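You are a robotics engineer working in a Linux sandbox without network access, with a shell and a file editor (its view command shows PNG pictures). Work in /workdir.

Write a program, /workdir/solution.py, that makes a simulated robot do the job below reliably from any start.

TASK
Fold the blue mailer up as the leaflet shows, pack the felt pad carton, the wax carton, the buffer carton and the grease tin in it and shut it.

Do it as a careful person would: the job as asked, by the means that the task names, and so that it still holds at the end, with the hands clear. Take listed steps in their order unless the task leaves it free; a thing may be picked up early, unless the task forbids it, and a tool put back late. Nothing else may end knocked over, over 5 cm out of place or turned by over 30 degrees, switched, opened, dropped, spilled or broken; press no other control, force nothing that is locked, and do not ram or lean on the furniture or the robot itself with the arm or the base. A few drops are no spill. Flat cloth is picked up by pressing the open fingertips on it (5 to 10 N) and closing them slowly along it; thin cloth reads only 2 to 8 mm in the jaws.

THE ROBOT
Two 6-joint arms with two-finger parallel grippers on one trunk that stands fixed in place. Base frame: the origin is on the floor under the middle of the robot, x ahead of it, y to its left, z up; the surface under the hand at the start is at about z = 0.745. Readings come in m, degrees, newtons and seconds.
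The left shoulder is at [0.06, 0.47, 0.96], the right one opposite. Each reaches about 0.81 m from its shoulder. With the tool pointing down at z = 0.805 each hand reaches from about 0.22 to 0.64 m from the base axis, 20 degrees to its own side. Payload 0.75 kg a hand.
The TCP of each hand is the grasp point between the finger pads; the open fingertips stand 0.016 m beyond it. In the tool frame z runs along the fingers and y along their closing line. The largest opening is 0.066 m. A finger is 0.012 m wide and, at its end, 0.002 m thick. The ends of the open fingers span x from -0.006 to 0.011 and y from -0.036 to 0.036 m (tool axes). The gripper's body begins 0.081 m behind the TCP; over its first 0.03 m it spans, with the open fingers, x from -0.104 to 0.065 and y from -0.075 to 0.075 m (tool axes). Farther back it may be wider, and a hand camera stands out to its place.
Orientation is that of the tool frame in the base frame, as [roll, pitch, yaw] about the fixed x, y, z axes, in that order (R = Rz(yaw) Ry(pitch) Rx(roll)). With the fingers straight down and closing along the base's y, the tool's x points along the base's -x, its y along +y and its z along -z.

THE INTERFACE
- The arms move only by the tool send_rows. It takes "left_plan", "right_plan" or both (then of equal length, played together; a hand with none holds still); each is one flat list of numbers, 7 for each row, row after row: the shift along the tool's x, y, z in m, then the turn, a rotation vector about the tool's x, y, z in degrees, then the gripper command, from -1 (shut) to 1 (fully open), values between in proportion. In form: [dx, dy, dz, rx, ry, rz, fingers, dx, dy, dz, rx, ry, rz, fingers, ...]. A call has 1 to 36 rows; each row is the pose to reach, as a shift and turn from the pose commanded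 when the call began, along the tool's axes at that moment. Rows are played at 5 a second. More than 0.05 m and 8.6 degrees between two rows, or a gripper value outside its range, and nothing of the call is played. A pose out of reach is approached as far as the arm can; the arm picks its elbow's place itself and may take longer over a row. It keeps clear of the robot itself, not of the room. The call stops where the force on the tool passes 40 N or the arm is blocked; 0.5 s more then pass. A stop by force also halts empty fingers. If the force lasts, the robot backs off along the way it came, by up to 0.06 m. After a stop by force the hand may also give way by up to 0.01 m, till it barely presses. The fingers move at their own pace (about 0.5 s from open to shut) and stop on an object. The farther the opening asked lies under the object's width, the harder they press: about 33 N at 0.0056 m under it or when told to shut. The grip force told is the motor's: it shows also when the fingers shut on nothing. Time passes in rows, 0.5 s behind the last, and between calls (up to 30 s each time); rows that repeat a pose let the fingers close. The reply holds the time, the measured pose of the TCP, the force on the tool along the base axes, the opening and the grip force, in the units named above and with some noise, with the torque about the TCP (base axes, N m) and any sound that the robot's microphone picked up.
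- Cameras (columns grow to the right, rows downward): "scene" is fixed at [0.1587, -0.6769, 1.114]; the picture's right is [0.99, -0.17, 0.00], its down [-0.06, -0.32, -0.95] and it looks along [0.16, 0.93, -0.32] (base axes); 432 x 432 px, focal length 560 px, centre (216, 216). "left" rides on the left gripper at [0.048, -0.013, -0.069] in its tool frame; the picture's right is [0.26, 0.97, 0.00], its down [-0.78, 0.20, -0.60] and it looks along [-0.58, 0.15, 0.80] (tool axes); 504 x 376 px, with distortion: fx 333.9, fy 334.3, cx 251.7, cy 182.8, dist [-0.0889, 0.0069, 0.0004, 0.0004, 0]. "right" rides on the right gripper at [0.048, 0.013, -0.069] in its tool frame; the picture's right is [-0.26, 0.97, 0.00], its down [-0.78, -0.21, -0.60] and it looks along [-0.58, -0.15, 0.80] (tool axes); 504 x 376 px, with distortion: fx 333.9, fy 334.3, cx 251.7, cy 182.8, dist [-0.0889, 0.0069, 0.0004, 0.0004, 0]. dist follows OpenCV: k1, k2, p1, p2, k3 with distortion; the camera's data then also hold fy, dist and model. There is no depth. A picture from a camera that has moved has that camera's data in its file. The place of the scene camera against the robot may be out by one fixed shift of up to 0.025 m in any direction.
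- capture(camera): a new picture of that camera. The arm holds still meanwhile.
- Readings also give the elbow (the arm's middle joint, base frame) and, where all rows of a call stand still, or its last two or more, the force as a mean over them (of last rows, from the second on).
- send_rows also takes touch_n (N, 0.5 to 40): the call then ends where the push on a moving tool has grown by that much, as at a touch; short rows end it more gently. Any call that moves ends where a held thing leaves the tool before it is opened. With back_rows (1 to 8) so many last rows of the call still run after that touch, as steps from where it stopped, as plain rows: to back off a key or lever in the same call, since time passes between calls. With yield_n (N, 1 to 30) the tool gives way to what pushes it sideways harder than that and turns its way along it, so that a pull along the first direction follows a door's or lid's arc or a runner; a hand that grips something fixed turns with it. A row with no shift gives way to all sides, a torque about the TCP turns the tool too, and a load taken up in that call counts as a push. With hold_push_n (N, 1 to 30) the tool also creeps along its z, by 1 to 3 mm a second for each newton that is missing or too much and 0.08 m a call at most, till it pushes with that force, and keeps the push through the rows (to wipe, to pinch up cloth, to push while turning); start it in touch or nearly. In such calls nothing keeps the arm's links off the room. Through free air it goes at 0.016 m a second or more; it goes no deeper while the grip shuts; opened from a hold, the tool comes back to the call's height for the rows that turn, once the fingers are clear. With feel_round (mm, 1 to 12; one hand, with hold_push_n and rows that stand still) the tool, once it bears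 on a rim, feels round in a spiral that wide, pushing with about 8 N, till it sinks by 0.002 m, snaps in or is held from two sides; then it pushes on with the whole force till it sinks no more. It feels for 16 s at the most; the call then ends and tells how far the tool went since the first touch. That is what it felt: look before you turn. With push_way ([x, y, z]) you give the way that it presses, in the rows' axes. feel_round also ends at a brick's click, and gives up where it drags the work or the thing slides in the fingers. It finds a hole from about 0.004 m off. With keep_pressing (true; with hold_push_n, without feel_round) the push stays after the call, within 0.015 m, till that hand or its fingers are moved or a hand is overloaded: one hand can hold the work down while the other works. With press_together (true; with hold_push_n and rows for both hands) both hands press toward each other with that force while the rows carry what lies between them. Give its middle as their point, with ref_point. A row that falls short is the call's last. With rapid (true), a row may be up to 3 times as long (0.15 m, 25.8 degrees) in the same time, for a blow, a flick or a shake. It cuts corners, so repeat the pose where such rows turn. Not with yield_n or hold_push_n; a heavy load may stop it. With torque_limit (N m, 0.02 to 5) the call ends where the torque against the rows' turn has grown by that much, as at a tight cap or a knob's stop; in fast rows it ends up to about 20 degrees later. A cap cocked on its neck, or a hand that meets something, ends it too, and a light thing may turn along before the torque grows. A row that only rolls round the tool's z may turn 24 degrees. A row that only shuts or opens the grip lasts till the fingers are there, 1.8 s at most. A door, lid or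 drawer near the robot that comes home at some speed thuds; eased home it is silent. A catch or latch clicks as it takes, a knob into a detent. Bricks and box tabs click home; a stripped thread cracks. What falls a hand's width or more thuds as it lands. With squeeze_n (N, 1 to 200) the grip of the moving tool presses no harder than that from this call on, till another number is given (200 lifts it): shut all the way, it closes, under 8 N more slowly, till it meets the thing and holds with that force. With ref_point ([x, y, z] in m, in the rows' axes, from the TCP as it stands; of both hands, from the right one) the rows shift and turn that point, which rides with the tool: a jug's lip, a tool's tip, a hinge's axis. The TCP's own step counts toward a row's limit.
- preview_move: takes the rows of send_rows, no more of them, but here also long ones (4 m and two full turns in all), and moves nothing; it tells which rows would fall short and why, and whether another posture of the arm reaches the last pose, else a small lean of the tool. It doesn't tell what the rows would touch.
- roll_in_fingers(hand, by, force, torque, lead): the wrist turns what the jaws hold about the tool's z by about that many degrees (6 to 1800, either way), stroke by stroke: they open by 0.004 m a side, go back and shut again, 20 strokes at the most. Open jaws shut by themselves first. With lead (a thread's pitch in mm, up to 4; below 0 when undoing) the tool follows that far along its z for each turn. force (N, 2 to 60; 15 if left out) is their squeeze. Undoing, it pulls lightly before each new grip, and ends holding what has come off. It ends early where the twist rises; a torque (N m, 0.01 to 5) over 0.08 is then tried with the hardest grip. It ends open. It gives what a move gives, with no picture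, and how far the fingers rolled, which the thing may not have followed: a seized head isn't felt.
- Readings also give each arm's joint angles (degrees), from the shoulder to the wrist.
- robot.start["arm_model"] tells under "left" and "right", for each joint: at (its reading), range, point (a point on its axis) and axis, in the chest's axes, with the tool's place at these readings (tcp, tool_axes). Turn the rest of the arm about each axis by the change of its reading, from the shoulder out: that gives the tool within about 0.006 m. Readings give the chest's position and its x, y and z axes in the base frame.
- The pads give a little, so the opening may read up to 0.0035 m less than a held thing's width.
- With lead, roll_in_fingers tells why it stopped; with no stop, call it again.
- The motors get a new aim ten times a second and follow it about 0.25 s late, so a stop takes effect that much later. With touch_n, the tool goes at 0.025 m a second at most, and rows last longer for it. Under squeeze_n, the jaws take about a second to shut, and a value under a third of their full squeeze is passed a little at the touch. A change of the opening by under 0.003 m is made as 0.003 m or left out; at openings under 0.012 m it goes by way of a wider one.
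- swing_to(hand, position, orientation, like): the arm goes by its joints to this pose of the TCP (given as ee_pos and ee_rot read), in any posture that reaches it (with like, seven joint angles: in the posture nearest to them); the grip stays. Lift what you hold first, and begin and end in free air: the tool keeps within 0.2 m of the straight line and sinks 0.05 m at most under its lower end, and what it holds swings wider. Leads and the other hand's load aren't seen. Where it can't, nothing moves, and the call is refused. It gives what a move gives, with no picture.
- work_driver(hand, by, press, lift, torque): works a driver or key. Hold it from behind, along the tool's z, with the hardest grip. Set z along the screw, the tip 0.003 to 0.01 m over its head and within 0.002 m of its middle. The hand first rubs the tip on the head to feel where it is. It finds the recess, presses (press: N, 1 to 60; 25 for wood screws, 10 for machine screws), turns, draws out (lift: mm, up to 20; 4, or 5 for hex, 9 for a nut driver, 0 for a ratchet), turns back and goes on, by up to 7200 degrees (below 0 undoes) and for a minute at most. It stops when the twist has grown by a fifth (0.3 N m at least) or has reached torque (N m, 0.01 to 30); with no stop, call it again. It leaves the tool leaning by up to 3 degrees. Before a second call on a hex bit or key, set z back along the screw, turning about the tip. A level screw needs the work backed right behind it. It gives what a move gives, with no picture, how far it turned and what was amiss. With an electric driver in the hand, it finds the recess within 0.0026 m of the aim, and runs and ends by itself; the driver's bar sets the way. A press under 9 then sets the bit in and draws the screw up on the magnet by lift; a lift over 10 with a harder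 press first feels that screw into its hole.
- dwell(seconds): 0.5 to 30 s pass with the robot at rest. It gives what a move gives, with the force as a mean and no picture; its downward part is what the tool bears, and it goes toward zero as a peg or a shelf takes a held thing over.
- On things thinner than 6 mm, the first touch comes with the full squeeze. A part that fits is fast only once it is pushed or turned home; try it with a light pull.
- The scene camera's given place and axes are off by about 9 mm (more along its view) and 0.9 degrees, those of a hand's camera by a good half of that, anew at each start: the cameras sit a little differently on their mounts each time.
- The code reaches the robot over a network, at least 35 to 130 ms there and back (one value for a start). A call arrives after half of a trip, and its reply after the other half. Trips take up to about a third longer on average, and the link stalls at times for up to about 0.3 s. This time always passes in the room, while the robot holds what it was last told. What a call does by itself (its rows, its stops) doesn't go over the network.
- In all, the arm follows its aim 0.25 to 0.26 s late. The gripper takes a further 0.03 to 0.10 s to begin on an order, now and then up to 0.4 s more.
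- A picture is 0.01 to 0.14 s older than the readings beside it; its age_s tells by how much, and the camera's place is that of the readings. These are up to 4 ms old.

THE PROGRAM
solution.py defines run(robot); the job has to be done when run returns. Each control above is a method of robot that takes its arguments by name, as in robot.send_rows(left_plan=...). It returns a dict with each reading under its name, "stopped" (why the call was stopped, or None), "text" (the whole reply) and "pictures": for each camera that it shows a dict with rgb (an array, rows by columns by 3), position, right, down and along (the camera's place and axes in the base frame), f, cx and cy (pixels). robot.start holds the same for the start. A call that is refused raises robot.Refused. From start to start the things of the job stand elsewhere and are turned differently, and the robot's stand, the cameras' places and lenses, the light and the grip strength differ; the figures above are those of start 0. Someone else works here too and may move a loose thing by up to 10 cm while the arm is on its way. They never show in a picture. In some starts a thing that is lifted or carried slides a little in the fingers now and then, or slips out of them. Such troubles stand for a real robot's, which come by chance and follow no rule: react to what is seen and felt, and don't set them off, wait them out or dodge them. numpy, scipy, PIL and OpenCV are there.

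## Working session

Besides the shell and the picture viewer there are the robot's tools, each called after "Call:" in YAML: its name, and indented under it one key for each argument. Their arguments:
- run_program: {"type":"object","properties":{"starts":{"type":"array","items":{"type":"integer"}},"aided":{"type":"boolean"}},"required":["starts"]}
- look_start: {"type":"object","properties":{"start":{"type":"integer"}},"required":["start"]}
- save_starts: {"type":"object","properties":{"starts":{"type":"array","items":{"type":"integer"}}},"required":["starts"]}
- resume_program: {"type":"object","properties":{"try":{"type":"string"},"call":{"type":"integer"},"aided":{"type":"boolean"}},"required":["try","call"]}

Start 0 reads:
time_s: 0.0
left_ee_pos: [0.361, 0.2104, 0.973]
left_ee_rot: [179.2, -0.9, 179.9]
left_force: [0.1, 0.2, -0.1]
left_moment: [0.0, -0.03, -0.01]
left_width: 0.0659
left_finger_force: 0.2
left_joint angles: [40.8, 10.0, 0.0, 94.0, 0.0, 77.3, 40.6]
left_elbow: [0.1441, 0.3982, 1.245]
right_ee_pos: [0.2816, -0.0584, 0.9488]
right_ee_rot: [-178.9, -0.7, -179.6]
right_force: [0.3, -0.4, -0.2]
right_moment: [0.0, 0.06, -0.01]
right_width: 0.0659
right_finger_force: 0.1
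right_joint angles: [61.7, 24.4, 0.0, 77.2, 0.1, 79.8, 61.2]
right_elbow: [0.145, -0.3131, 1.209]
chest position: [0.0, 0.0001, 0.9599]
chest axes: [[1.0, 0.0, 0.0], [0.0, 1.0, 0.0], [0.0, 0.0, 1.0]]
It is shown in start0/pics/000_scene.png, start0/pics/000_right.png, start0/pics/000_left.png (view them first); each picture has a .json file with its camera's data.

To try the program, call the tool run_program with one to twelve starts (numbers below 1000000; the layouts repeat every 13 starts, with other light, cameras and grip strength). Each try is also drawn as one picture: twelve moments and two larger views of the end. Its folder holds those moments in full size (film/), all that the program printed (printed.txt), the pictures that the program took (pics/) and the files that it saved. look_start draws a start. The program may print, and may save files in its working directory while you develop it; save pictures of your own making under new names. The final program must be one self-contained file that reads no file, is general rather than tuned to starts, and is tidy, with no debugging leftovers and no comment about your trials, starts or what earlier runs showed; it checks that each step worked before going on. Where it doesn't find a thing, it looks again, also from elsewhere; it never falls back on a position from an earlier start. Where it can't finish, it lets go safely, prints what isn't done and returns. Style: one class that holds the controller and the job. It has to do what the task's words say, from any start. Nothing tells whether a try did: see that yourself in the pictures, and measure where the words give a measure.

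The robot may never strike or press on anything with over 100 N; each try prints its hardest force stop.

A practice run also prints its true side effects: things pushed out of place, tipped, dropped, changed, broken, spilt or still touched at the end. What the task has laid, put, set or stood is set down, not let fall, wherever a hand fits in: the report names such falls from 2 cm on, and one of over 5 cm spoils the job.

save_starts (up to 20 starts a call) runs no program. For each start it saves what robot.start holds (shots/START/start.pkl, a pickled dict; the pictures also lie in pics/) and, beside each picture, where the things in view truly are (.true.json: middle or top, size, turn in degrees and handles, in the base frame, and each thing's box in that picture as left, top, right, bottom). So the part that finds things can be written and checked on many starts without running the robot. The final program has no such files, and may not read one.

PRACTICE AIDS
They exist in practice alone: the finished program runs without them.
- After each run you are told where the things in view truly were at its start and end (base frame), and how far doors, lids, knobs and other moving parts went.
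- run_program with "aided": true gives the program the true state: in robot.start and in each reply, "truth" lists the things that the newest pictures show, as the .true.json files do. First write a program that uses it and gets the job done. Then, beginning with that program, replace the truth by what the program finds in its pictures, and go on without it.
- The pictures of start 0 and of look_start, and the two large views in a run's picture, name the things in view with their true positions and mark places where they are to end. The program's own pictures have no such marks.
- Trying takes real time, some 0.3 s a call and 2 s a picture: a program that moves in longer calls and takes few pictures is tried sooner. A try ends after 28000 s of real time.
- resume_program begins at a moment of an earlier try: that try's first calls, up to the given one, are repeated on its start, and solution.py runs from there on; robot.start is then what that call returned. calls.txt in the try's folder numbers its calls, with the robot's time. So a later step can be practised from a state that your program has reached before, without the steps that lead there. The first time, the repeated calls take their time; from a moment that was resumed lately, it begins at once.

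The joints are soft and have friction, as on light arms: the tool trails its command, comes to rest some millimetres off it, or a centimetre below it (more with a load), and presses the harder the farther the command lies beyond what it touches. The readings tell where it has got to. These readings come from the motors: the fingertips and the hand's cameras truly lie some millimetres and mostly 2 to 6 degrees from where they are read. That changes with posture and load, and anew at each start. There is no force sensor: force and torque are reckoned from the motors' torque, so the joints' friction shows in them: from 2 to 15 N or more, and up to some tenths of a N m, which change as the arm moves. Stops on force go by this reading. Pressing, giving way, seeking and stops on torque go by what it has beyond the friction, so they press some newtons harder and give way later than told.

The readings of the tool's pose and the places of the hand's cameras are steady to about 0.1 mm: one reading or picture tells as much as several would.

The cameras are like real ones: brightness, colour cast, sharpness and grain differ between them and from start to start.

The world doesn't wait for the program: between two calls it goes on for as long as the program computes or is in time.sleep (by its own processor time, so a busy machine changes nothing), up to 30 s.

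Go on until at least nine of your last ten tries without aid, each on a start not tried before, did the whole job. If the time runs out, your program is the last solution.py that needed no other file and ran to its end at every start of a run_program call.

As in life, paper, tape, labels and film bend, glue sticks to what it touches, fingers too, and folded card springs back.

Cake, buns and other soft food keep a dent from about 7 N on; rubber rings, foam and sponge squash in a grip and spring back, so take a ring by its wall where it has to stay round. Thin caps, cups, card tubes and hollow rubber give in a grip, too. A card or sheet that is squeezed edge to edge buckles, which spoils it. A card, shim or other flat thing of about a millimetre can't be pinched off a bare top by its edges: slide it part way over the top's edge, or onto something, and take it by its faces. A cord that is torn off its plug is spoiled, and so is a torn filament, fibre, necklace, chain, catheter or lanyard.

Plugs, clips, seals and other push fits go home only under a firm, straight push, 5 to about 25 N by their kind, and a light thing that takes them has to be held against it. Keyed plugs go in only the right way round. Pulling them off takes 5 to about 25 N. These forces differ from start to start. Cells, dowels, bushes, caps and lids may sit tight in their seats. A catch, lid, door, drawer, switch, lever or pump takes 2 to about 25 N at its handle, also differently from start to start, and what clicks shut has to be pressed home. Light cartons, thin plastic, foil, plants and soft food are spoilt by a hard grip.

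```bash
cd /workdir; ls -laR . | head -50; cat start0/pics/*.json; nproc; free -g; python3 -c "import cv2, scipy, numpy; print(cv2.__version__, scipy.__version__, numpy.__version__)"; pip list 2>/dev/null
```

```text
.:
total 16
drwxr-xr-x  4 agent agent 4096 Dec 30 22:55 .
drwxr-xr-x 22 root  root  4096 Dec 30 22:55 ..
drwxr-xr-x  2 agent agent 4096 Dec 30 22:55 pics
drwxr-xr-x  3 agent agent 4096 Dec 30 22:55 start0

./pics:
total 8
drwxr-xr-x 2 agent agent 4096 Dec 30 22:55 .
drwxr-xr-x 4 agent agent 4096 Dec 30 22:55 ..

./start0:
total 12
drwxr-xr-x 3 agent agent 4096 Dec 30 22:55 .
drwxr-xr-x 4 agent agent 4096 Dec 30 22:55 ..
drwxr-xr-x 2 agent agent 4096 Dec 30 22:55 pics

./start0/pics:
total 840
drwxr-xr-x 2 agent agent   4096 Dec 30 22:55 .
drwxr-xr-x 3 agent agent   4096 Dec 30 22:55 ..
-rw-r--r-- 1 agent agent    274 Jan  1  1970 000_left.json
-rw-r--r-- 1 agent agent 257274 Jan  1  1970 000_left.png
-rw-r--r-- 1 agent agent    273 Jan  1  1970 000_right.json
-rw-r--r-- 1 agent agent 253871 Jan  1  1970 000_right.png
-rw-r--r-- 1 agent agent    198 Jan  1  1970 000_scene.json
-rw-r--r-- 1 agent agent 327331 Jan  1  1970 000_scene.png
{"position": [0.3136, 0.1962, 1.0433], "right": [-0.2542, 0.967, 0.0183], "down": [0.7849, 0.1952, 0.588], "along": [0.5651, 0.1637, -0.8087], "f": 333.9, "cx": 251.7, "cy": 182.8, "fy": 334.3, "dist": [-0.0889, 0.0069, 0.0004, 0.0004, 0], "model": "radial", "age_s": 0.015}{"position": [0.235, -0.0452, 1.0192], "right": [0.2479, 0.9686, -0.021], "down": [0.784, -0.188, 0.5915], "along": [0.569, -0.1631, -0.806], "f": 333.9, "cx": 251.7, "cy": 182.8, "fy": 334.3, "dist": [-0.0889, 0.0069, 0.0004, 0.0004, 0], "model": "radial", "age_s": 0.018}{"position": [0.1587, -0.6769, 1.114], "right": [0.9852, -0.1714, 0.0], "down": [-0.0551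, -0.3169, -0.9469], "along": [0.1623, 0.9329, -0.3216], "f": 559.6, "cx": 216.0, "cy": 216.0, "age_s": 0.025}2
               total        used        free      shared  buff/cache   available
Mem:               3           0           3           0           0           3
Swap:              0           0           0
4.12.0 1.16.1 2.3.5
```

View /workdir/start0/pics/000_scene.png

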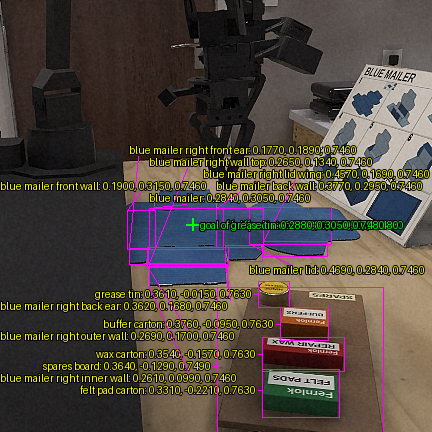

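View /workdir/start0/pics/000_right.png

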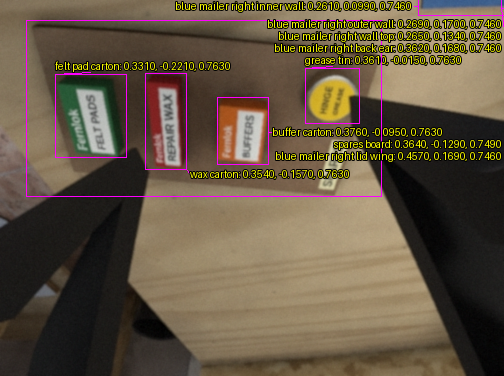

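View /workdir/start0/pics/000_left.png

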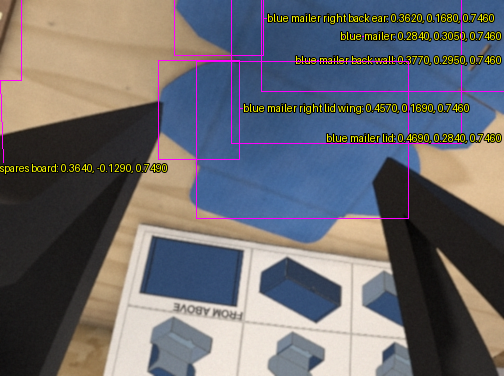

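Call:
save_starts:
  starts: [0,1,2,3,4,5,6,7,8,9,10,11,12]

```text
shots/0: start.pkl, pics/000_scene.true.json, pics/000_right.true.json, pics/000_left.true.json
shots/1: start.pkl, pics/000_scene.true.json, pics/000_right.true.json, pics/000_left.true.json
shots/2: start.pkl, pics/000_scene.true.json, pics/000_right.true.json, pics/000_left.true.json
shots/3: start.pkl, pics/000_scene.true.json, pics/000_right.true.json, pics/000_left.true.json
shots/4: start.pkl, pics/000_scene.true.json, pics/000_right.true.json, pics/000_left.true.json
shots/5: start.pkl, pics/000_scene.true.json, pics/000_right.true.json, pics/000_left.true.json
shots/6: start.pkl, pics/000_scene.true.json, pics/000_right.true.json, pics/000_left.true.json
shots/7: start.pkl, pics/000_scene.true.json, pics/000_right.true.json, pics/000_left.true.json
shots/8: start.pkl, pics/000_scene.true.json, pics/000_right.true.json, pics/000_left.true.json
shots/9: start.pkl, pics/000_scene.true.json, pics/000_right.true.json, pics/000_left.true.json
shots/10: start.pkl, pics/000_scene.true.json, pics/000_right.true.json, pics/000_left.true.json
shots/11: start.pkl, pics/000_scene.true.json, pics/000_right.true.json, pics/000_left.true.json
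shots/12: start.pkl, pics/000_scene.true.json, pics/000_right.true.json, pics/000_left.true.json
```

```bash
cd /workdir; ls -R shots/0; cat shots/0/pics/000_scene.true.json; echo; python3 -c "
import pickle
s=pickle.load(open('shots/0/start.pkl','rb'))
for k,v in s.items():
    if k=='pictures':
        for c,p in v.items(): print(c,{a:(b if a!='rgb' else b.shape) for a,b in p.items()})
    else: print(k,repr(v))
"
```

```text
shots/0:
pics
start.pkl

shots/0/pics:
000_left.json
000_left.png
000_left.true.json
000_right.json
000_right.png
000_right.true.json
000_scene.json
000_scene.png
000_scene.true.json
{"time_s": 0.0, "things": [{"name": "blue mailer", "centre": [0.284, 0.305, 0.746], "size": [0.206, 0.123, 0.003], "yaw": -96.0, "tilt": 0, "foot_top_z": [0.745, 0.748], "box": [149, 208, 223, 249]}, {"name": "felt pad carton", "centre": [0.331, -0.221, 0.763], "size": [0.07, 0.042, 0.018], "yaw": 160.0, "tilt": 0, "foot_top_z": [0.754, 0.772], "box": [262, 369, 339, 417]}, {"name": "blue mailer inside", "top": [0.288, 0.305, 0.748], "size": [0.162, 0.096], "yaw": -96.0}, {"name": "wax carton", "centre": [0.354, -0.157, 0.763], "size": [0.085, 0.026, 0.018], "yaw": 160.0, "tilt": 0, "foot_top_z": [0.754, 0.772], "box": [262, 337, 344, 371]}, {"name": "buffer carton", "centre": [0.376, -0.095, 0.763], "size": [0.055, 0.04, 0.018], "yaw": 160.0, "tilt": 0, "foot_top_z": [0.754, 0.772], "box": [280, 307, 328, 340]}, {"name": "grease tin", "centre": [0.361, -0.015, 0.763], "size": [0.041, 0.041, 0.018], "yaw": 160.0, "tilt": 0, "foot_top_z": [0.754, 0.772], "box": [258, 281, 289, 307]}, {"name": "spares board", "centre": [0.364, -0.129, 0.749], "size": [0.15, 0.28, 0.009], "yaw": 160.0, "tilt": 0, "foot_top_z": [0.745, 0.754], "box": [217, 287, 383, 432]}, {"name": "blue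 mailer right back ear", "centre": [0.362, 0.168, 0.746], "handles": [[0.355, 0.147, 0.746]], "moves": "turns", "axis": [-0.99, 0.11, 0.0], "pivot": [0.367, 0.195, 0.746], "now": 0.0, "shut_open": [90.0, 0.0], "box": [225, 245, 262, 261]}, {"name": "blue mailer back wall", "centre": [0.377, 0.295, 0.746], "moves": "turns", "axis": [-0.11, -0.99, 0.0], "pivot": [0.345, 0.298, 0.746], "now": -0.0, "shut_open": [90.0, 0.0], "box": [216, 208, 263, 247]}, {"name": "blue mailer right outer wall", "centre": [0.269, 0.17, 0.746], "moves": "turns", "axis": [-0.99, 0.11, 0.0], "pivot": [0.272, 0.202, 0.746], "now": 0.0, "shut_open": [90.0, 0.0], "box": [147, 247, 228, 266]}, {"name": "blue mailer right lid wing", "centre": [0.457, 0.169, 0.746], "handles": [[0.467, 0.144, 0.746]], "moves": "turns", "axis": [-0.99, 0.11, 0.0], "pivot": [0.457, 0.193, 0.746], "now": 0.0, "shut_open": [90.0, 0.0], "box": [263, 241, 327, 256]}, {"name": "blue mailer right wall top", "centre": [0.265, 0.134, 0.746], "moves": "turns", "axis": [-0.99, 0.11, 0.0], "pivot": [0.265, 0.138, 0.746], "now": 0.0, "shut_open": [90.0, 0.0], "box": [149, 263, 225, 267]}, {"name": "blue mailer right inner wall", "centre": [0.261, 0.099, 0.746], "handles": [[0.258, 0.075, 0.746]], "moves": "turns", "axis": [-0.99, 0.11, 0.0], "pivot": [0.264, 0.131, 0.746], "now": 0.0, "shut_open": [90.0, 0.0], "box": [149, 264, 227, 287]}, {"name": "blue mailer lid", "centre": [0.469, 0.284, 0.746], "moves": "turns", "axis": [-0.11, -0.99, 0.0], "pivot": [0.409, 0.291, 0.746], "now": -0.0, "shut_open": [90.0, 0.0], "box": [249, 207, 331, 244]}, {"name": "blue mailer right front ear", "centre": [0.177, 0.189, 0.746], "handles": [[0.179, 0.166, 0.746]], "moves": "turns", "axis": [-0.99, 0.11, 0.0], "pivot": [0.178, 0.216, 0.746], "now":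 -0.0, "shut_open": [90.0, 0.0], "box": [129, 248, 148, 264]}, {"name": "blue mailer front wall", "centre": [0.19, 0.315, 0.746], "moves": "turns", "axis": [0.11, 0.99, 0.0], "pivot": [0.223, 0.312, 0.746], "now": 0.0, "shut_open": [90.0, 0.0], "box": [127, 210, 155, 249]}]}
stopped None
text 'time_s: 0.0\nleft_ee_pos: [0.361, 0.2104, 0.973]\nleft_ee_rot: [179.2, -0.9, 179.9]\nleft_force: [0.1, 0.2, -0.1]\nleft_moment: [0.0, -0.03, -0.01]\nleft_width: 0.0659\nleft_finger_force: 0.2\nleft_joint angles: [40.8, 10.0, 0.0, 94.0, 0.0, 77.3, 40.6]\nleft_elbow: [0.1441, 0.3982, 1.245]\nright_ee_pos: [0.2816, -0.0584, 0.9488]\nright_ee_rot: [-178.9, -0.7, -179.6]\nright_force: [0.3, -0.4, -0.2]\nright_moment: [0.0, 0.06, -0.01]\nright_width: 0.0659\nright_finger_force: 0.1\nright_joint angles: [61.7, 24.4, 0.0, 77.2, 0.1, 79.8, 61.2]\nright_elbow: [0.145, -0.3131, 1.209]\nchest position: [0.0, 0.0001, 0.9599]\nchest axes: [[1.0, 0.0, 0.0], [0.0, 1.0, 0.0], [0.0, 0.0, 1.0]]'
time_s 0.0
left_ee_pos [0.361, 0.2104, 0.973]
left_ee_rot [179.2, -0.9, 179.9]
left_force [0.1, 0.2, -0.1]
left_moment [0.0, -0.03, -0.01]
left_width 0.0659
left_finger_force 0.2
left_joint angles [40.8, 10.0, 0.0, 94.0, 0.0, 77.3, 40.6]
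left_elbow [0.1441, 0.3982, 1.245]
right_ee_pos [0.2816, -0.0584, 0.9488]
right_ee_rot [-178.9, -0.7, -179.6]
right_force [0.3, -0.4, -0.2]
right_moment [0.0, 0.06, -0.01]
right_width 0.0659
right_finger_force 0.1
right_joint angles [61.7, 24.4, 0.0, 77.2, 0.1, 79.8, 61.2]
right_elbow [0.145, -0.3131, 1.209]
chest position [0.0, 0.0001, 0.9599]
chest axes [[1.0, 0.0, 0.0], [0.0, 1.0, 0.0], [0.0, 0.0, 1.0]]
scene {'position': array([ 0.1587, -0.6769,  1.114 ]), 'right': array([ 0.9852, -0.1714,  0.    ]), 'down': array([-0.0551, -0.3169, -0.9469]), 'along': array([ 0.1623,  0.9329, -0.3216]), 'f': 559.6, 'cx': 216.0, 'cy': 216.0, 'age_s': 0.025, 'rgb': (432, 432, 3)}
right {'position': array([ 0.235 , -0.0452,  1.0192]), 'right': array([ 0.2479,  0.9686, -0.021 ]), 'down': array([ 0.784 , -0.188 ,  0.5915]), 'along': array([ 0.569 , -0.1631, -0.806 ]), 'f': 333.9, 'cx': 251.7, 'cy': 182.8, 'fy': 334.3, 'dist': array([-0.0889,  0.0069,  0.0004,  0.0004,  0.    ]), 'model': 'radial', 'age_s': 0.018, 'rgb': (376, 504, 3)}
left {'position': array([0.3136, 0.1962, 1.0433]), 'right': array([-0.2542,  0.967 ,  0.0183]), 'down': array([0.7849, 0.1952, 0.588 ]), 'along': array([ 0.5651,  0.1637, -0.8087]), 'f': 333.9, 'cx': 251.7, 'cy': 182.8, 'fy': 334.3, 'dist': array([-0.0889,  0.0069,  0.0004,  0.0004,  0.    ]), 'model': 'radial', 'age_s': 0.015, 'rgb': (376, 504, 3)}
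arm_model {'left': {'at': [40.79, 9.96, 0.0, 94.03, -0.01, 77.27, 40.59], 'range': [[-175.0, 175.0], [-104.0, 70.0], [0.0, 0.0], [2.0, 178.0], [-175.0, 175.0], [-105.0, 126.0], [-175.0, 175.0]], 'point': [[0.06, 0.47, -0.048], [0.06, 0.47, 0.0], [0.06, 0.47, 0.0], [0.1437, 0.3978, 0.2852], [0.2906, 0.271, 0.2368], [0.3641, 0.2076, 0.2127], [0.3623, 0.2091, 0.1079]], 'axis': [[0.0, 0.0, -1.0], [0.6533, 0.7571, 0.0], [0.0, 0.0, 0.0], [0.6533, 0.7571, 0.0], [-0.7347, 0.6339, 0.2418], [0.6533, 0.7571, 0.0002], [0.0165, -0.0145, 0.9998]], 'slides': [False, False, False, False, False, False, False], 'tcp': [0.3609, 0.2105, 0.013], 'tool_axes': [[-0.9999, 0.0026, 0.0157], [0.0028, 0.9999, 0.0144], [-0.0157, 0.0144, -0.9998]]}, 'right': {'at': [61.68, 24.38, 0.0, 77.18, 0.12, 79.75, 61.2], 'range': [[-175.0, 175.0], [-104.0, 70.0], [0.0, 0.0], [2.0, 178.0], [-175.0, 175.0], [-105.0, 126.0], [-175.0, 175.0]], 'point': [[0.06, -0.47, -0.048], [0.06, -0.47, 0.0], [0.06, -0.47, 0.0], [0.1445, -0.3132, 0.2487], [0.2375, -0.1407, 0.2086], [0.2839, -0.0545, 0.1885], [0.2826, -0.0565, 0.0838]], 'axis': [[0.0, 0.0, 1.0], [-0.8803, 0.4745, 0.0], [0.0, 0.0, 0.0], [-0.8803, 0.4745, 0.0], [0.4648, 0.8624, -0.2005], [-0.8801, 0.4748, 0.002], [-0.0127, -0.0193, -0.9997]], 'slides': [False, False, False, False, False, False, False], 'tcp': [0.2815, -0.0584, -0.0112], 'tool_axes': [[-0.9999, -0.0069, 0.0121], [-0.0072, 0.9998, -0.0192], [-0.0119, -0.0193, -0.9997]]}}
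```

```bash
cd /workdir; python3 -c "
import cv2,numpy as np
ims=[cv2.imread(f'shots/{i}/pics/000_scene.png') for i in range(13)]
ims+= [np.zeros_like(ims[0])]*3
cv2.imwrite('/tmp/a.png',np.vstack([np.hstack(ims[r*4:r*4+4]) for r in range(4)]))
"
```

```text
(no output)
```

View /tmp/a.png

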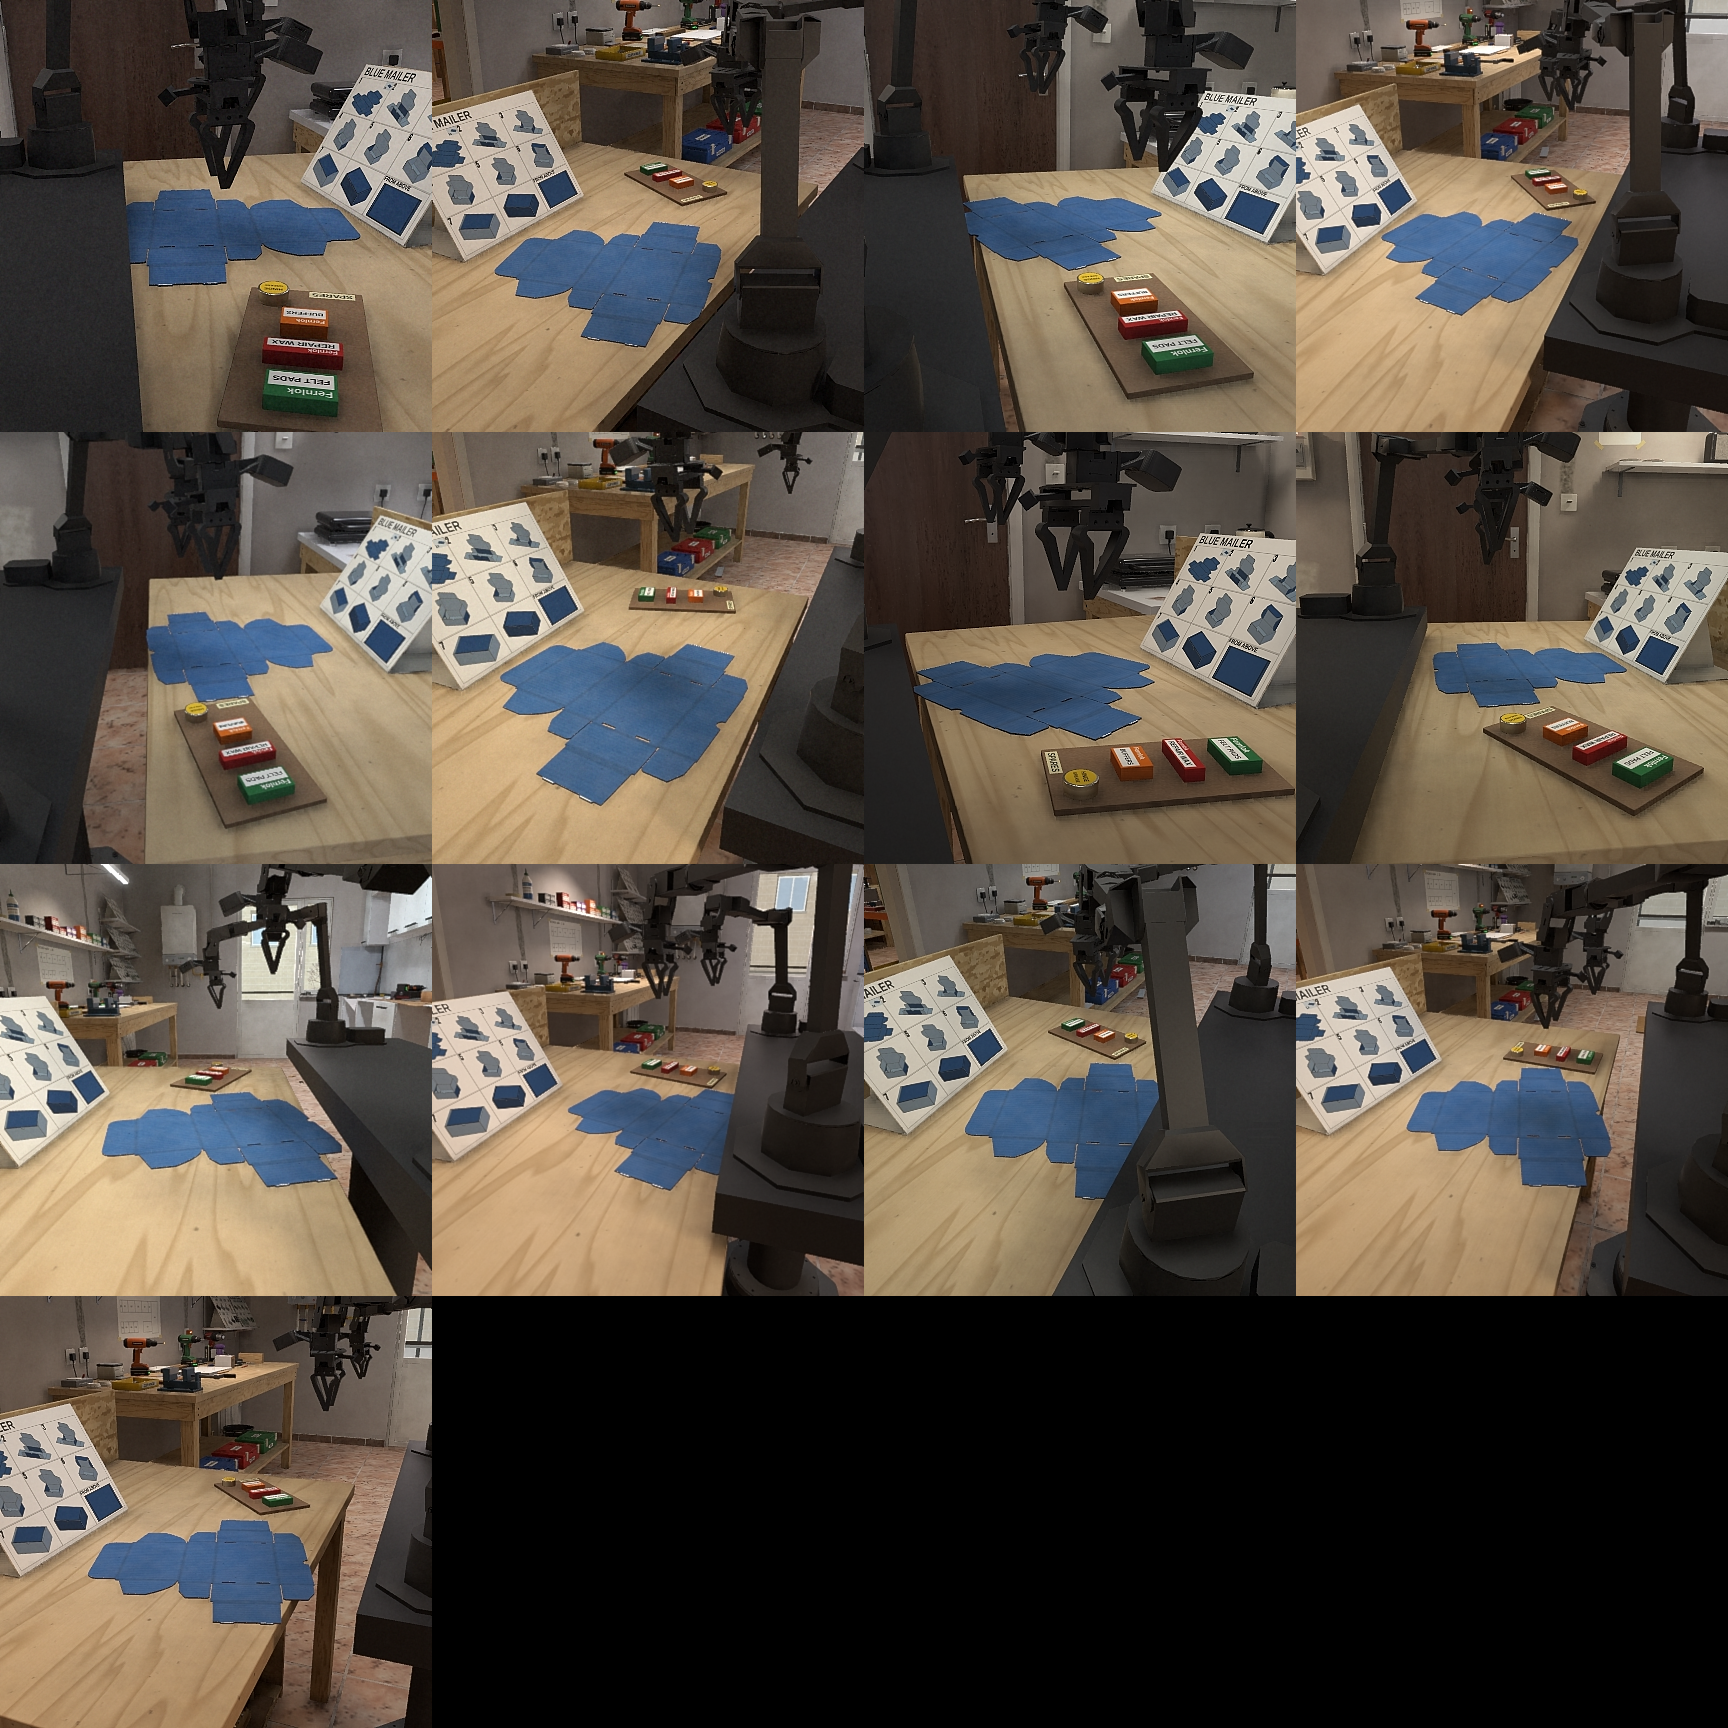

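```bash
cd /workdir; python3 -c "
import json,pickle
for i in range(13):
    T={}
    for c in ['scene','left','right']:
        for t in json.load(open(f'shots/{i}/pics/000_{c}.true.json'))['things']:
            T[t['name']]=t
    s=pickle.load(open(f'shots/{i}/start.pkl','rb'))
    print('==',i,s['left_ee_pos'],s['right_ee_pos'],s['pictures']['scene']['position'],s['arm_model']['left']['point'][1],s['chest position'])
    for n,t in T.items():
        if 'size' in t: print('  ',n,t.get('centre',t.get('top')),t['size'],t['yaw'])
        elif i in (1,5,8): print('  ',{k:v for k,v in t.items() if k!='box'})
"
```

```text
== 0 [0.361, 0.2104, 0.973] [0.2816, -0.0584, 0.9488] [ 0.1587 -0.6769  1.114 ] [0.06, 0.47, 0.0] [0.0, 0.0001, 0.9599]
   blue mailer [0.284, 0.305, 0.746] [0.206, 0.123, 0.003] -96.0
   felt pad carton [0.331, -0.221, 0.763] [0.07, 0.042, 0.018] 160.0
   blue mailer inside [0.288, 0.305, 0.748] [0.162, 0.096] -96.0
   wax carton [0.354, -0.157, 0.763] [0.085, 0.026, 0.018] 160.0
   buffer carton [0.376, -0.095, 0.763] [0.055, 0.04, 0.018] 160.0
   grease tin [0.361, -0.015, 0.763] [0.041, 0.041, 0.018] 160.0
   spares board [0.364, -0.129, 0.749] [0.15, 0.28, 0.009] 160.0
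== 1 [0.28, 0.0742, 1.044] [0.4521, -0.3141, 0.9922] [-0.112   1.0836  1.3361] [0.06, 0.47, 0.0] [-0.0002, -0.0001, 0.9601]
   blue mailer [0.404, 0.181, 0.746] [0.206, 0.123, 0.003] -75.0
   felt pad carton [0.688, -0.327, 0.763] [0.07, 0.042, 0.018] -116.0
   blue mailer inside [0.408, 0.182, 0.748] [0.162, 0.096] -75.0
   wax carton [0.627, -0.297, 0.763] [0.085, 0.026, 0.018] -116.0
   buffer carton [0.568, -0.268, 0.763] [0.055, 0.04, 0.018] -116.0
   grease tin [0.487, -0.275, 0.763] [0.041, 0.041, 0.018] -116.0
   spares board [0.6, -0.284, 0.749] [0.15, 0.28, 0.009] -116.0
   {'name': 'blue mailer right front ear', 'centre': [0.348, 0.034, 0.746], 'handles': [[0.358, 0.013, 0.746]], 'moves': 'turns', 'axis': [-0.96, -0.26, 0.0], 'pivot': [0.339, 0.06, 0.746], 'now': -0.0, 'shut_open': [90.0, 0.0]}
   {'name': 'blue mailer front wall', 'centre': [0.314, 0.156, 0.746], 'moves': 'turns', 'axis': [-0.26, 0.96, 0.0], 'pivot': [0.345, 0.165, 0.746], 'now': 0.0, 'shut_open': [90.0, 0.0]}
   {'name': 'blue mailer right outer wall', 'centre': [0.44, 0.05, 0.746], 'moves': 'turns', 'axis': [-0.96, -0.26, 0.0], 'pivot': [0.431, 0.081, 0.746], 'now': 0.0, 'shut_open': [90.0, 0.0]}
   {'name': 'blue mailer right wall top', 'centre': [0.449, 0.015, 0.746], 'moves': 'turns', 'axis': [-0.96, -0.26, 0.0], 'pivot': [0.449, 0.019, 0.746], 'now': 0.0, 'shut_open': [90.0, 0.0]}
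   {'name': 'blue mailer right inner wall', 'centre': [0.459, -0.019, 0.746], 'handles': [[0.465, -0.042, 0.746]], 'moves': 'turns', 'axis': [-0.96, -0.26, 0.0], 'pivot': [0.45, 0.012, 0.746], 'now': 0.0, 'shut_open': [90.0, 0.0]}
   {'name': 'blue mailer left front ear', 'centre': [0.281, 0.28, 0.746], 'handles': [[0.279, 0.302, 0.746]], 'moves': 'turns', 'axis': [0.96, 0.26, 0.0], 'pivot': [0.287, 0.252, 0.746], 'now': -0.0, 'shut_open': [90.0, 0.0]}
   {'name': 'blue mailer right back ear', 'centre': [0.527, 0.082, 0.746], 'handles': [[0.529, 0.06, 0.746]], 'moves': 'turns', 'axis': [-0.96, -0.26, 0.0], 'pivot': [0.522, 0.109, 0.746], 'now': 0.0, 'shut_open': [90.0, 0.0]}
   {'name': 'blue mailer back wall', 'centre': [0.495, 0.206, 0.746], 'moves': 'turns', 'axis': [0.26, -0.96, 0.0], 'pivot': [0.464, 0.197, 0.746], 'now': -0.0, 'shut_open': [90.0, 0.0]}
   {'name': 'blue mailer left outer wall', 'centre': [0.369, 0.312, 0.746], 'moves': 'turns', 'axis': [0.96, 0.26, 0.0], 'pivot': [0.377, 0.281, 0.746], 'now': 0.0, 'shut_open': [90.0, 0.0]}
== 2 [0.325, 0.1403, 1.0383] [0.3899, -0.2186, 0.9777] [ 0.1333 -0.7722  1.0968] [0.06, 0.47, 0.0] [0.0001, -0.0, 0.9598]
   blue mailer [0.316, 0.228, 0.746] [0.206, 0.123, 0.003] -72.0
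   felt pad carton [0.39, -0.311, 0.763] [0.07, 0.042, 0.018] -180.0
   blue mailer inside [0.32, 0.23, 0.748] [0.162, 0.096] -72.0
   wax carton [0.39, -0.243, 0.763] [0.085, 0.026, 0.018] -180.0
   buffer carton [0.39, -0.177, 0.763] [0.055, 0.04, 0.018] -180.0
   grease tin [0.348, -0.107, 0.763] [0.041, 0.041, 0.018] -180.0
   spares board [0.39, -0.213, 0.749] [0.15, 0.28, 0.009] -180.0
== 3 [0.2742, 0.0943, 1.0727] [0.4006, -0.225, 1.0223] [0.0201 1.1968 1.3105] [0.06, 0.47, 0.0] [-0.0002, 0.0, 0.9601]
   blue mailer [0.377, 0.241, 0.746] [0.206, 0.123, 0.003] -101.0
   felt pad carton [0.452, -0.258, 0.763] [0.07, 0.042, 0.018] -140.0
   blue mailer inside [0.381, 0.24, 0.748] [0.162, 0.096] -101.0
   wax carton [0.408, -0.206, 0.763] [0.085, 0.026, 0.018] -140.0
   buffer carton [0.366, -0.156, 0.763] [0.055, 0.04, 0.018] -140.0
   grease tin [0.288, -0.129, 0.763] [0.041, 0.041, 0.018] -140.0
   spares board [0.389, -0.183, 0.749] [0.15, 0.28, 0.009] -140.0
== 4 [0.3368, 0.1054, 1.0043] [0.3629, -0.2061, 1.0426] [ 0.2808 -0.8176  1.2077] [0.06, 0.47, 0.0] [-0.0, 0.0001, 0.9599]
   blue mailer [0.386, 0.152, 0.746] [0.206, 0.123, 0.003] -84.0
   felt pad carton [0.424, -0.345, 0.763] [0.07, 0.042, 0.018] -169.0
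   blue mailer inside [0.389, 0.152, 0.748] [0.162, 0.096] -84.0
   wax carton [0.411, -0.278, 0.763] [0.085, 0.026, 0.018] -169.0
   buffer carton [0.398, -0.213, 0.763] [0.055, 0.04, 0.018] -169.0
   grease tin [0.343, -0.153, 0.763] [0.041, 0.041, 0.018] -169.0
   spares board [0.405, -0.249, 0.749] [0.15, 0.28, 0.009] -169.0
== 5 [0.3718, 0.2535, 1.0337] [0.3568, -0.677, 0.9942] [0.0984 0.949  1.1951] [0.06, 0.47, 0.0] [-0.0001, 0.0001, 0.96]
   blue mailer [0.372, 0.346, 0.746] [0.206, 0.123, 0.003] -95.0
   felt pad carton [0.607, -0.103, 0.763] [0.07, 0.042, 0.018] -69.0
   blue mailer inside [0.376, 0.346, 0.748] [0.162, 0.096] -95.0
   wax carton [0.543, -0.127, 0.763] [0.085, 0.026, 0.018] -69.0
   buffer carton [0.481, -0.151, 0.763] [0.055, 0.04, 0.018] -69.0
   grease tin [0.431, -0.215, 0.763] [0.041, 0.041, 0.018] -69.0
   {'name': 'blue mailer right outer wall', 'centre': [0.36, 0.211, 0.746], 'moves': 'turns', 'axis': [-1.0, 0.09, 0.0], 'pivot': [0.363, 0.243, 0.746], 'now': 0.0, 'shut_open': [90.0, 0.0]}
   {'name': 'blue mailer right wall top', 'centre': [0.357, 0.175, 0.746], 'moves': 'turns', 'axis': [-1.0, 0.09, 0.0], 'pivot': [0.357, 0.178, 0.746], 'now': 0.0, 'shut_open': [90.0, 0.0]}
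   {'name': 'blue mailer right back ear', 'centre': [0.453, 0.211, 0.746], 'handles': [[0.447, 0.189, 0.746]], 'moves': 'turns', 'axis': [-1.0, 0.09, 0.0], 'pivot': [0.458, 0.238, 0.746], 'now': 0.0, 'shut_open': [90.0, 0.0]}
   {'name': 'blue mailer right front ear', 'centre': [0.268, 0.227, 0.746], 'handles': [[0.27, 0.205, 0.746]], 'moves': 'turns', 'axis': [-1.0, 0.09, 0.0], 'pivot': [0.269, 0.255, 0.746], 'now': -0.0, 'shut_open': [90.0, 0.0]}
   {'name': 'blue mailer right inner wall', 'centre': [0.354, 0.14, 0.746], 'handles': [[0.352, 0.116, 0.746]], 'moves': 'turns', 'axis': [-1.0, 0.09, 0.0], 'pivot': [0.357, 0.172, 0.746], 'now': 0.0, 'shut_open': [90.0, 0.0]}
   {'name': 'blue mailer back wall', 'centre': [0.466, 0.338, 0.746], 'moves': 'turns', 'axis': [-0.09, -1.0, 0.0], 'pivot': [0.433, 0.341, 0.746], 'now': -0.0, 'shut_open': [90.0, 0.0]}
   {'name': 'blue mailer front wall', 'centre': [0.279, 0.354, 0.746], 'moves': 'turns', 'axis': [0.09, 1.0, 0.0], 'pivot': [0.311, 0.352, 0.746], 'now': 0.0, 'shut_open': [90.0, 0.0]}
   {'name': 'blue mailer right lid wing', 'centre': [0.548, 0.214, 0.746], 'handles': [[0.559, 0.189, 0.746]], 'moves': 'turns', 'axis': [-1.0, 0.09, 0.0], 'pivot': [0.548, 0.238, 0.746], 'now': 0.0, 'shut_open': [90.0, 0.0]}
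   {'name': 'blue mailer lid', 'centre': [0.558, 0.33, 0.746], 'moves': 'turns', 'axis': [-0.09, -1.0, 0.0], 'pivot': [0.498, 0.335, 0.746], 'now': -0.0, 'shut_open': [90.0, 0.0]}
   {'name': 'blue mailer left outer wall', 'centre': [0.384, 0.482, 0.746], 'moves': 'turns', 'axis': [1.0, -0.09, 0.0], 'pivot': [0.381, 0.449, 0.746], 'now': 0.0, 'shut_open': [90.0, 0.0]}
== 6 [0.3381, 0.334, 1.0572] [0.351, -0.0089, 0.9901] [ 0.1592 -0.5429  1.0704] [0.06, 0.47, 0.0] [0.0001, 0.0001, 0.9601]
   blue mailer [0.36, 0.341, 0.746] [0.206, 0.123, 0.003] -64.0
   felt pad carton [0.549, -0.035, 0.763] [0.07, 0.042, 0.018] -101.0
   blue mailer inside [0.364, 0.343, 0.748] [0.162, 0.096] -64.0
   wax carton [0.483, -0.021, 0.763] [0.085, 0.026, 0.018] -101.0
   buffer carton [0.418, -0.008, 0.763] [0.055, 0.04, 0.018] -101.0
   grease tin [0.341, -0.036, 0.763] [0.041, 0.041, 0.018] -101.0
   spares board [0.453, -0.015, 0.749] [0.15, 0.28, 0.009] -101.0
== 7 [0.3311, 0.123, 1.0058] [0.323, -0.1424, 1.0392] [ 0.2679 -0.757   1.0572] [0.06, 0.47, 0.0] [0.0, 0.0001, 0.9602]
   blue mailer [0.34, 0.239, 0.746] [0.206, 0.123, 0.003] -85.0
   felt pad carton [0.499, -0.268, 0.763] [0.07, 0.042, 0.018] -147.0
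   blue mailer inside [0.344, 0.239, 0.748] [0.162, 0.096] -85.0
   wax carton [0.462, -0.211, 0.763] [0.085, 0.026, 0.018] -147.0
   buffer carton [0.425, -0.156, 0.763] [0.055, 0.04, 0.018] -147.0
   grease tin [0.352, -0.12, 0.763] [0.041, 0.041, 0.018] -147.0
   spares board [0.445, -0.186, 0.749] [0.15, 0.28, 0.009] -147.0
== 8 [0.2881, 0.0266, 1.0704] [0.4253, -0.355, 0.9798] [0.3581 0.8173 1.052 ] [0.06, 0.47, 0.0] [-0.0, 0.0001, 0.9601]
   blue mailer [0.322, 0.092, 0.746] [0.206, 0.123, 0.003] -75.0
   felt pad carton [0.477, -0.218, 0.763] [0.07, 0.042, 0.018] -23.0
   blue mailer inside [0.326, 0.093, 0.748] [0.162, 0.096] -75.0
   wax carton [0.45, -0.281, 0.763] [0.085, 0.026, 0.018] -23.0
   buffer carton [0.425, -0.341, 0.763] [0.055, 0.04, 0.018] -23.0
   grease tin [0.436, -0.422, 0.763] [0.041, 0.041, 0.018] -23.0
   spares board [0.439, -0.308, 0.749] [0.15, 0.28, 0.009] -23.0
   {'name': 'blue mailer front wall', 'centre': [0.231, 0.068, 0.746], 'moves': 'turns', 'axis': [-0.26, 0.97, 0.0], 'pivot': [0.263, 0.076, 0.746], 'now': 0.0, 'shut_open': [90.0, 0.0]}
   {'name': 'blue mailer right front ear', 'centre': [0.265, -0.055, 0.746], 'handles': [[0.274, -0.075, 0.746]], 'moves': 'turns', 'axis': [-0.97, -0.26, 0.0], 'pivot': [0.256, -0.029, 0.746], 'now': -0.0, 'shut_open': [90.0, 0.0]}
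   {'name': 'blue mailer right outer wall', 'centre': [0.357, -0.04, 0.746], 'moves': 'turns', 'axis': [-0.97, -0.26, 0.0], 'pivot': [0.348, -0.008, 0.746], 'now': 0.0, 'shut_open': [90.0, 0.0]}
   {'name': 'blue mailer right inner wall', 'centre': [0.375, -0.108, 0.746], 'handles': [[0.381, -0.132, 0.746]], 'moves': 'turns', 'axis': [-0.97, -0.26, 0.0], 'pivot': [0.367, -0.077, 0.746], 'now': 0.0, 'shut_open': [90.0, 0.0]}
   {'name': 'blue mailer right wall top', 'centre': [0.366, -0.074, 0.746], 'moves': 'turns', 'axis': [-0.97, -0.26, 0.0], 'pivot': [0.365, -0.071, 0.746], 'now': 0.0, 'shut_open': [90.0, 0.0]}
   {'name': 'blue mailer back wall', 'centre': [0.413, 0.116, 0.746], 'moves': 'turns', 'axis': [0.26, -0.97, 0.0], 'pivot': [0.381, 0.108, 0.746], 'now': -0.0, 'shut_open': [90.0, 0.0]}
   {'name': 'blue mailer right back ear', 'centre': [0.444, -0.008, 0.746], 'handles': [[0.446, -0.03, 0.746]], 'moves': 'turns', 'axis': [-0.97, -0.26, 0.0], 'pivot': [0.439, 0.02, 0.746], 'now': 0.0, 'shut_open': [90.0, 0.0]}
   {'name': 'blue mailer left front ear', 'centre': [0.2, 0.191, 0.746], 'handles': [[0.198, 0.214, 0.746]], 'moves': 'turns', 'axis': [0.97, 0.26, 0.0], 'pivot': [0.205, 0.164, 0.746], 'now': -0.0, 'shut_open': [90.0, 0.0]}
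   {'name': 'blue mailer left outer wall', 'centre': [0.287, 0.223, 0.746], 'moves': 'turns', 'axis': [0.97, 0.26, 0.0], 'pivot': [0.296, 0.192, 0.746], 'now': 0.0, 'shut_open': [90.0, 0.0]}
== 9 [0.3549, 0.2207, 1.0424] [0.2769, -0.0803, 1.0482] [0.1408 1.0025 1.1287] [0.06, 0.47, 0.0] [0.0001, 0.0, 0.96]
   blue mailer [0.261, 0.257, 0.746] [0.206, 0.123, 0.003] -102.0
   felt pad carton [0.467, -0.118, 0.763] [0.07, 0.042, 0.018] -102.0
   blue mailer inside [0.265, 0.256, 0.748] [0.162, 0.096] -102.0
   wax carton [0.4, -0.104, 0.763] [0.085, 0.026, 0.018] -102.0
   buffer carton [0.336, -0.09, 0.763] [0.055, 0.04, 0.018] -102.0
   grease tin [0.259, -0.117, 0.763] [0.041, 0.041, 0.018] -102.0
   spares board [0.371, -0.098, 0.749] [0.15, 0.28, 0.009] -102.0
== 10 [0.3505, 0.0428, 1.0127] [0.4454, -0.3264, 0.9852] [0.0482 0.7416 1.2651] [0.06, 0.47, 0.0] [0.0002, -0.0001, 0.96]
   blue mailer [0.286, 0.108, 0.746] [0.206, 0.123, 0.003] -69.0
   felt pad carton [0.572, -0.287, 0.763] [0.07, 0.042, 0.018] -109.0
   blue mailer inside [0.29, 0.109, 0.748] [0.162, 0.096] -69.0
   wax carton [0.507, -0.266, 0.763] [0.085, 0.026, 0.018] -109.0
   buffer carton [0.444, -0.245, 0.763] [0.055, 0.04, 0.018] -109.0
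   grease tin [0.365, -0.262, 0.763] [0.041, 0.041, 0.018] -109.0
   spares board [0.479, -0.256, 0.749] [0.15, 0.28, 0.009] -109.0
== 11 [0.3726, 0.1884, 0.9769] [0.3343, -0.1125, 0.9786] [0.2198 0.8703 1.2091] [0.06, 0.47, 0.0] [0.0, -0.0001, 0.9601]
   blue mailer [0.374, 0.177, 0.746] [0.206, 0.123, 0.003] -72.0
   felt pad carton [0.335, -0.14, 0.763] [0.07, 0.042, 0.018] 88.0
   blue mailer inside [0.378, 0.178, 0.748] [0.162, 0.096] -72.0
   wax carton [0.403, -0.142, 0.763] [0.085, 0.026, 0.018] 88.0
   buffer carton [0.469, -0.145, 0.763] [0.055, 0.04, 0.018] 88.0
   grease tin [0.54, -0.105, 0.763] [0.041, 0.041, 0.018] 88.0
   spares board [0.433, -0.143, 0.749] [0.15, 0.28, 0.009] 88.0
== 12 [0.3186, 0.1542, 1.0528] [0.3582, -0.6765, 1.0331] [0.1142 1.2907 1.2297] [0.06, 0.47, 0.0] [0.0002, -0.0001, 0.96]
   blue mailer [0.431, 0.313, 0.746] [0.206, 0.123, 0.003] -71.0
   felt pad carton [0.464, -0.048, 0.763] [0.07, 0.042, 0.018] 46.0
   blue mailer inside [0.435, 0.315, 0.748] [0.162, 0.096] -71.0
   wax carton [0.513, -0.095, 0.763] [0.085, 0.026, 0.018] 46.0
   buffer carton [0.56, -0.141, 0.763] [0.055, 0.04, 0.018] 46.0
   grease tin [0.64, -0.159, 0.763] [0.041, 0.041, 0.018] 46.0
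```

```bash
cd /workdir; python3 -c "
import cv2,numpy as np
for c in ['left','right']:
    ims=[cv2.imread(f'shots/{i}/pics/000_{c}.png') for i in range(12)]
    cv2.imwrite(f'/tmp/{c}.png',np.vstack([np.hstack(ims[r*3:r*3+3]) for r in range(4)]))
"
```

```text
(no output)
```

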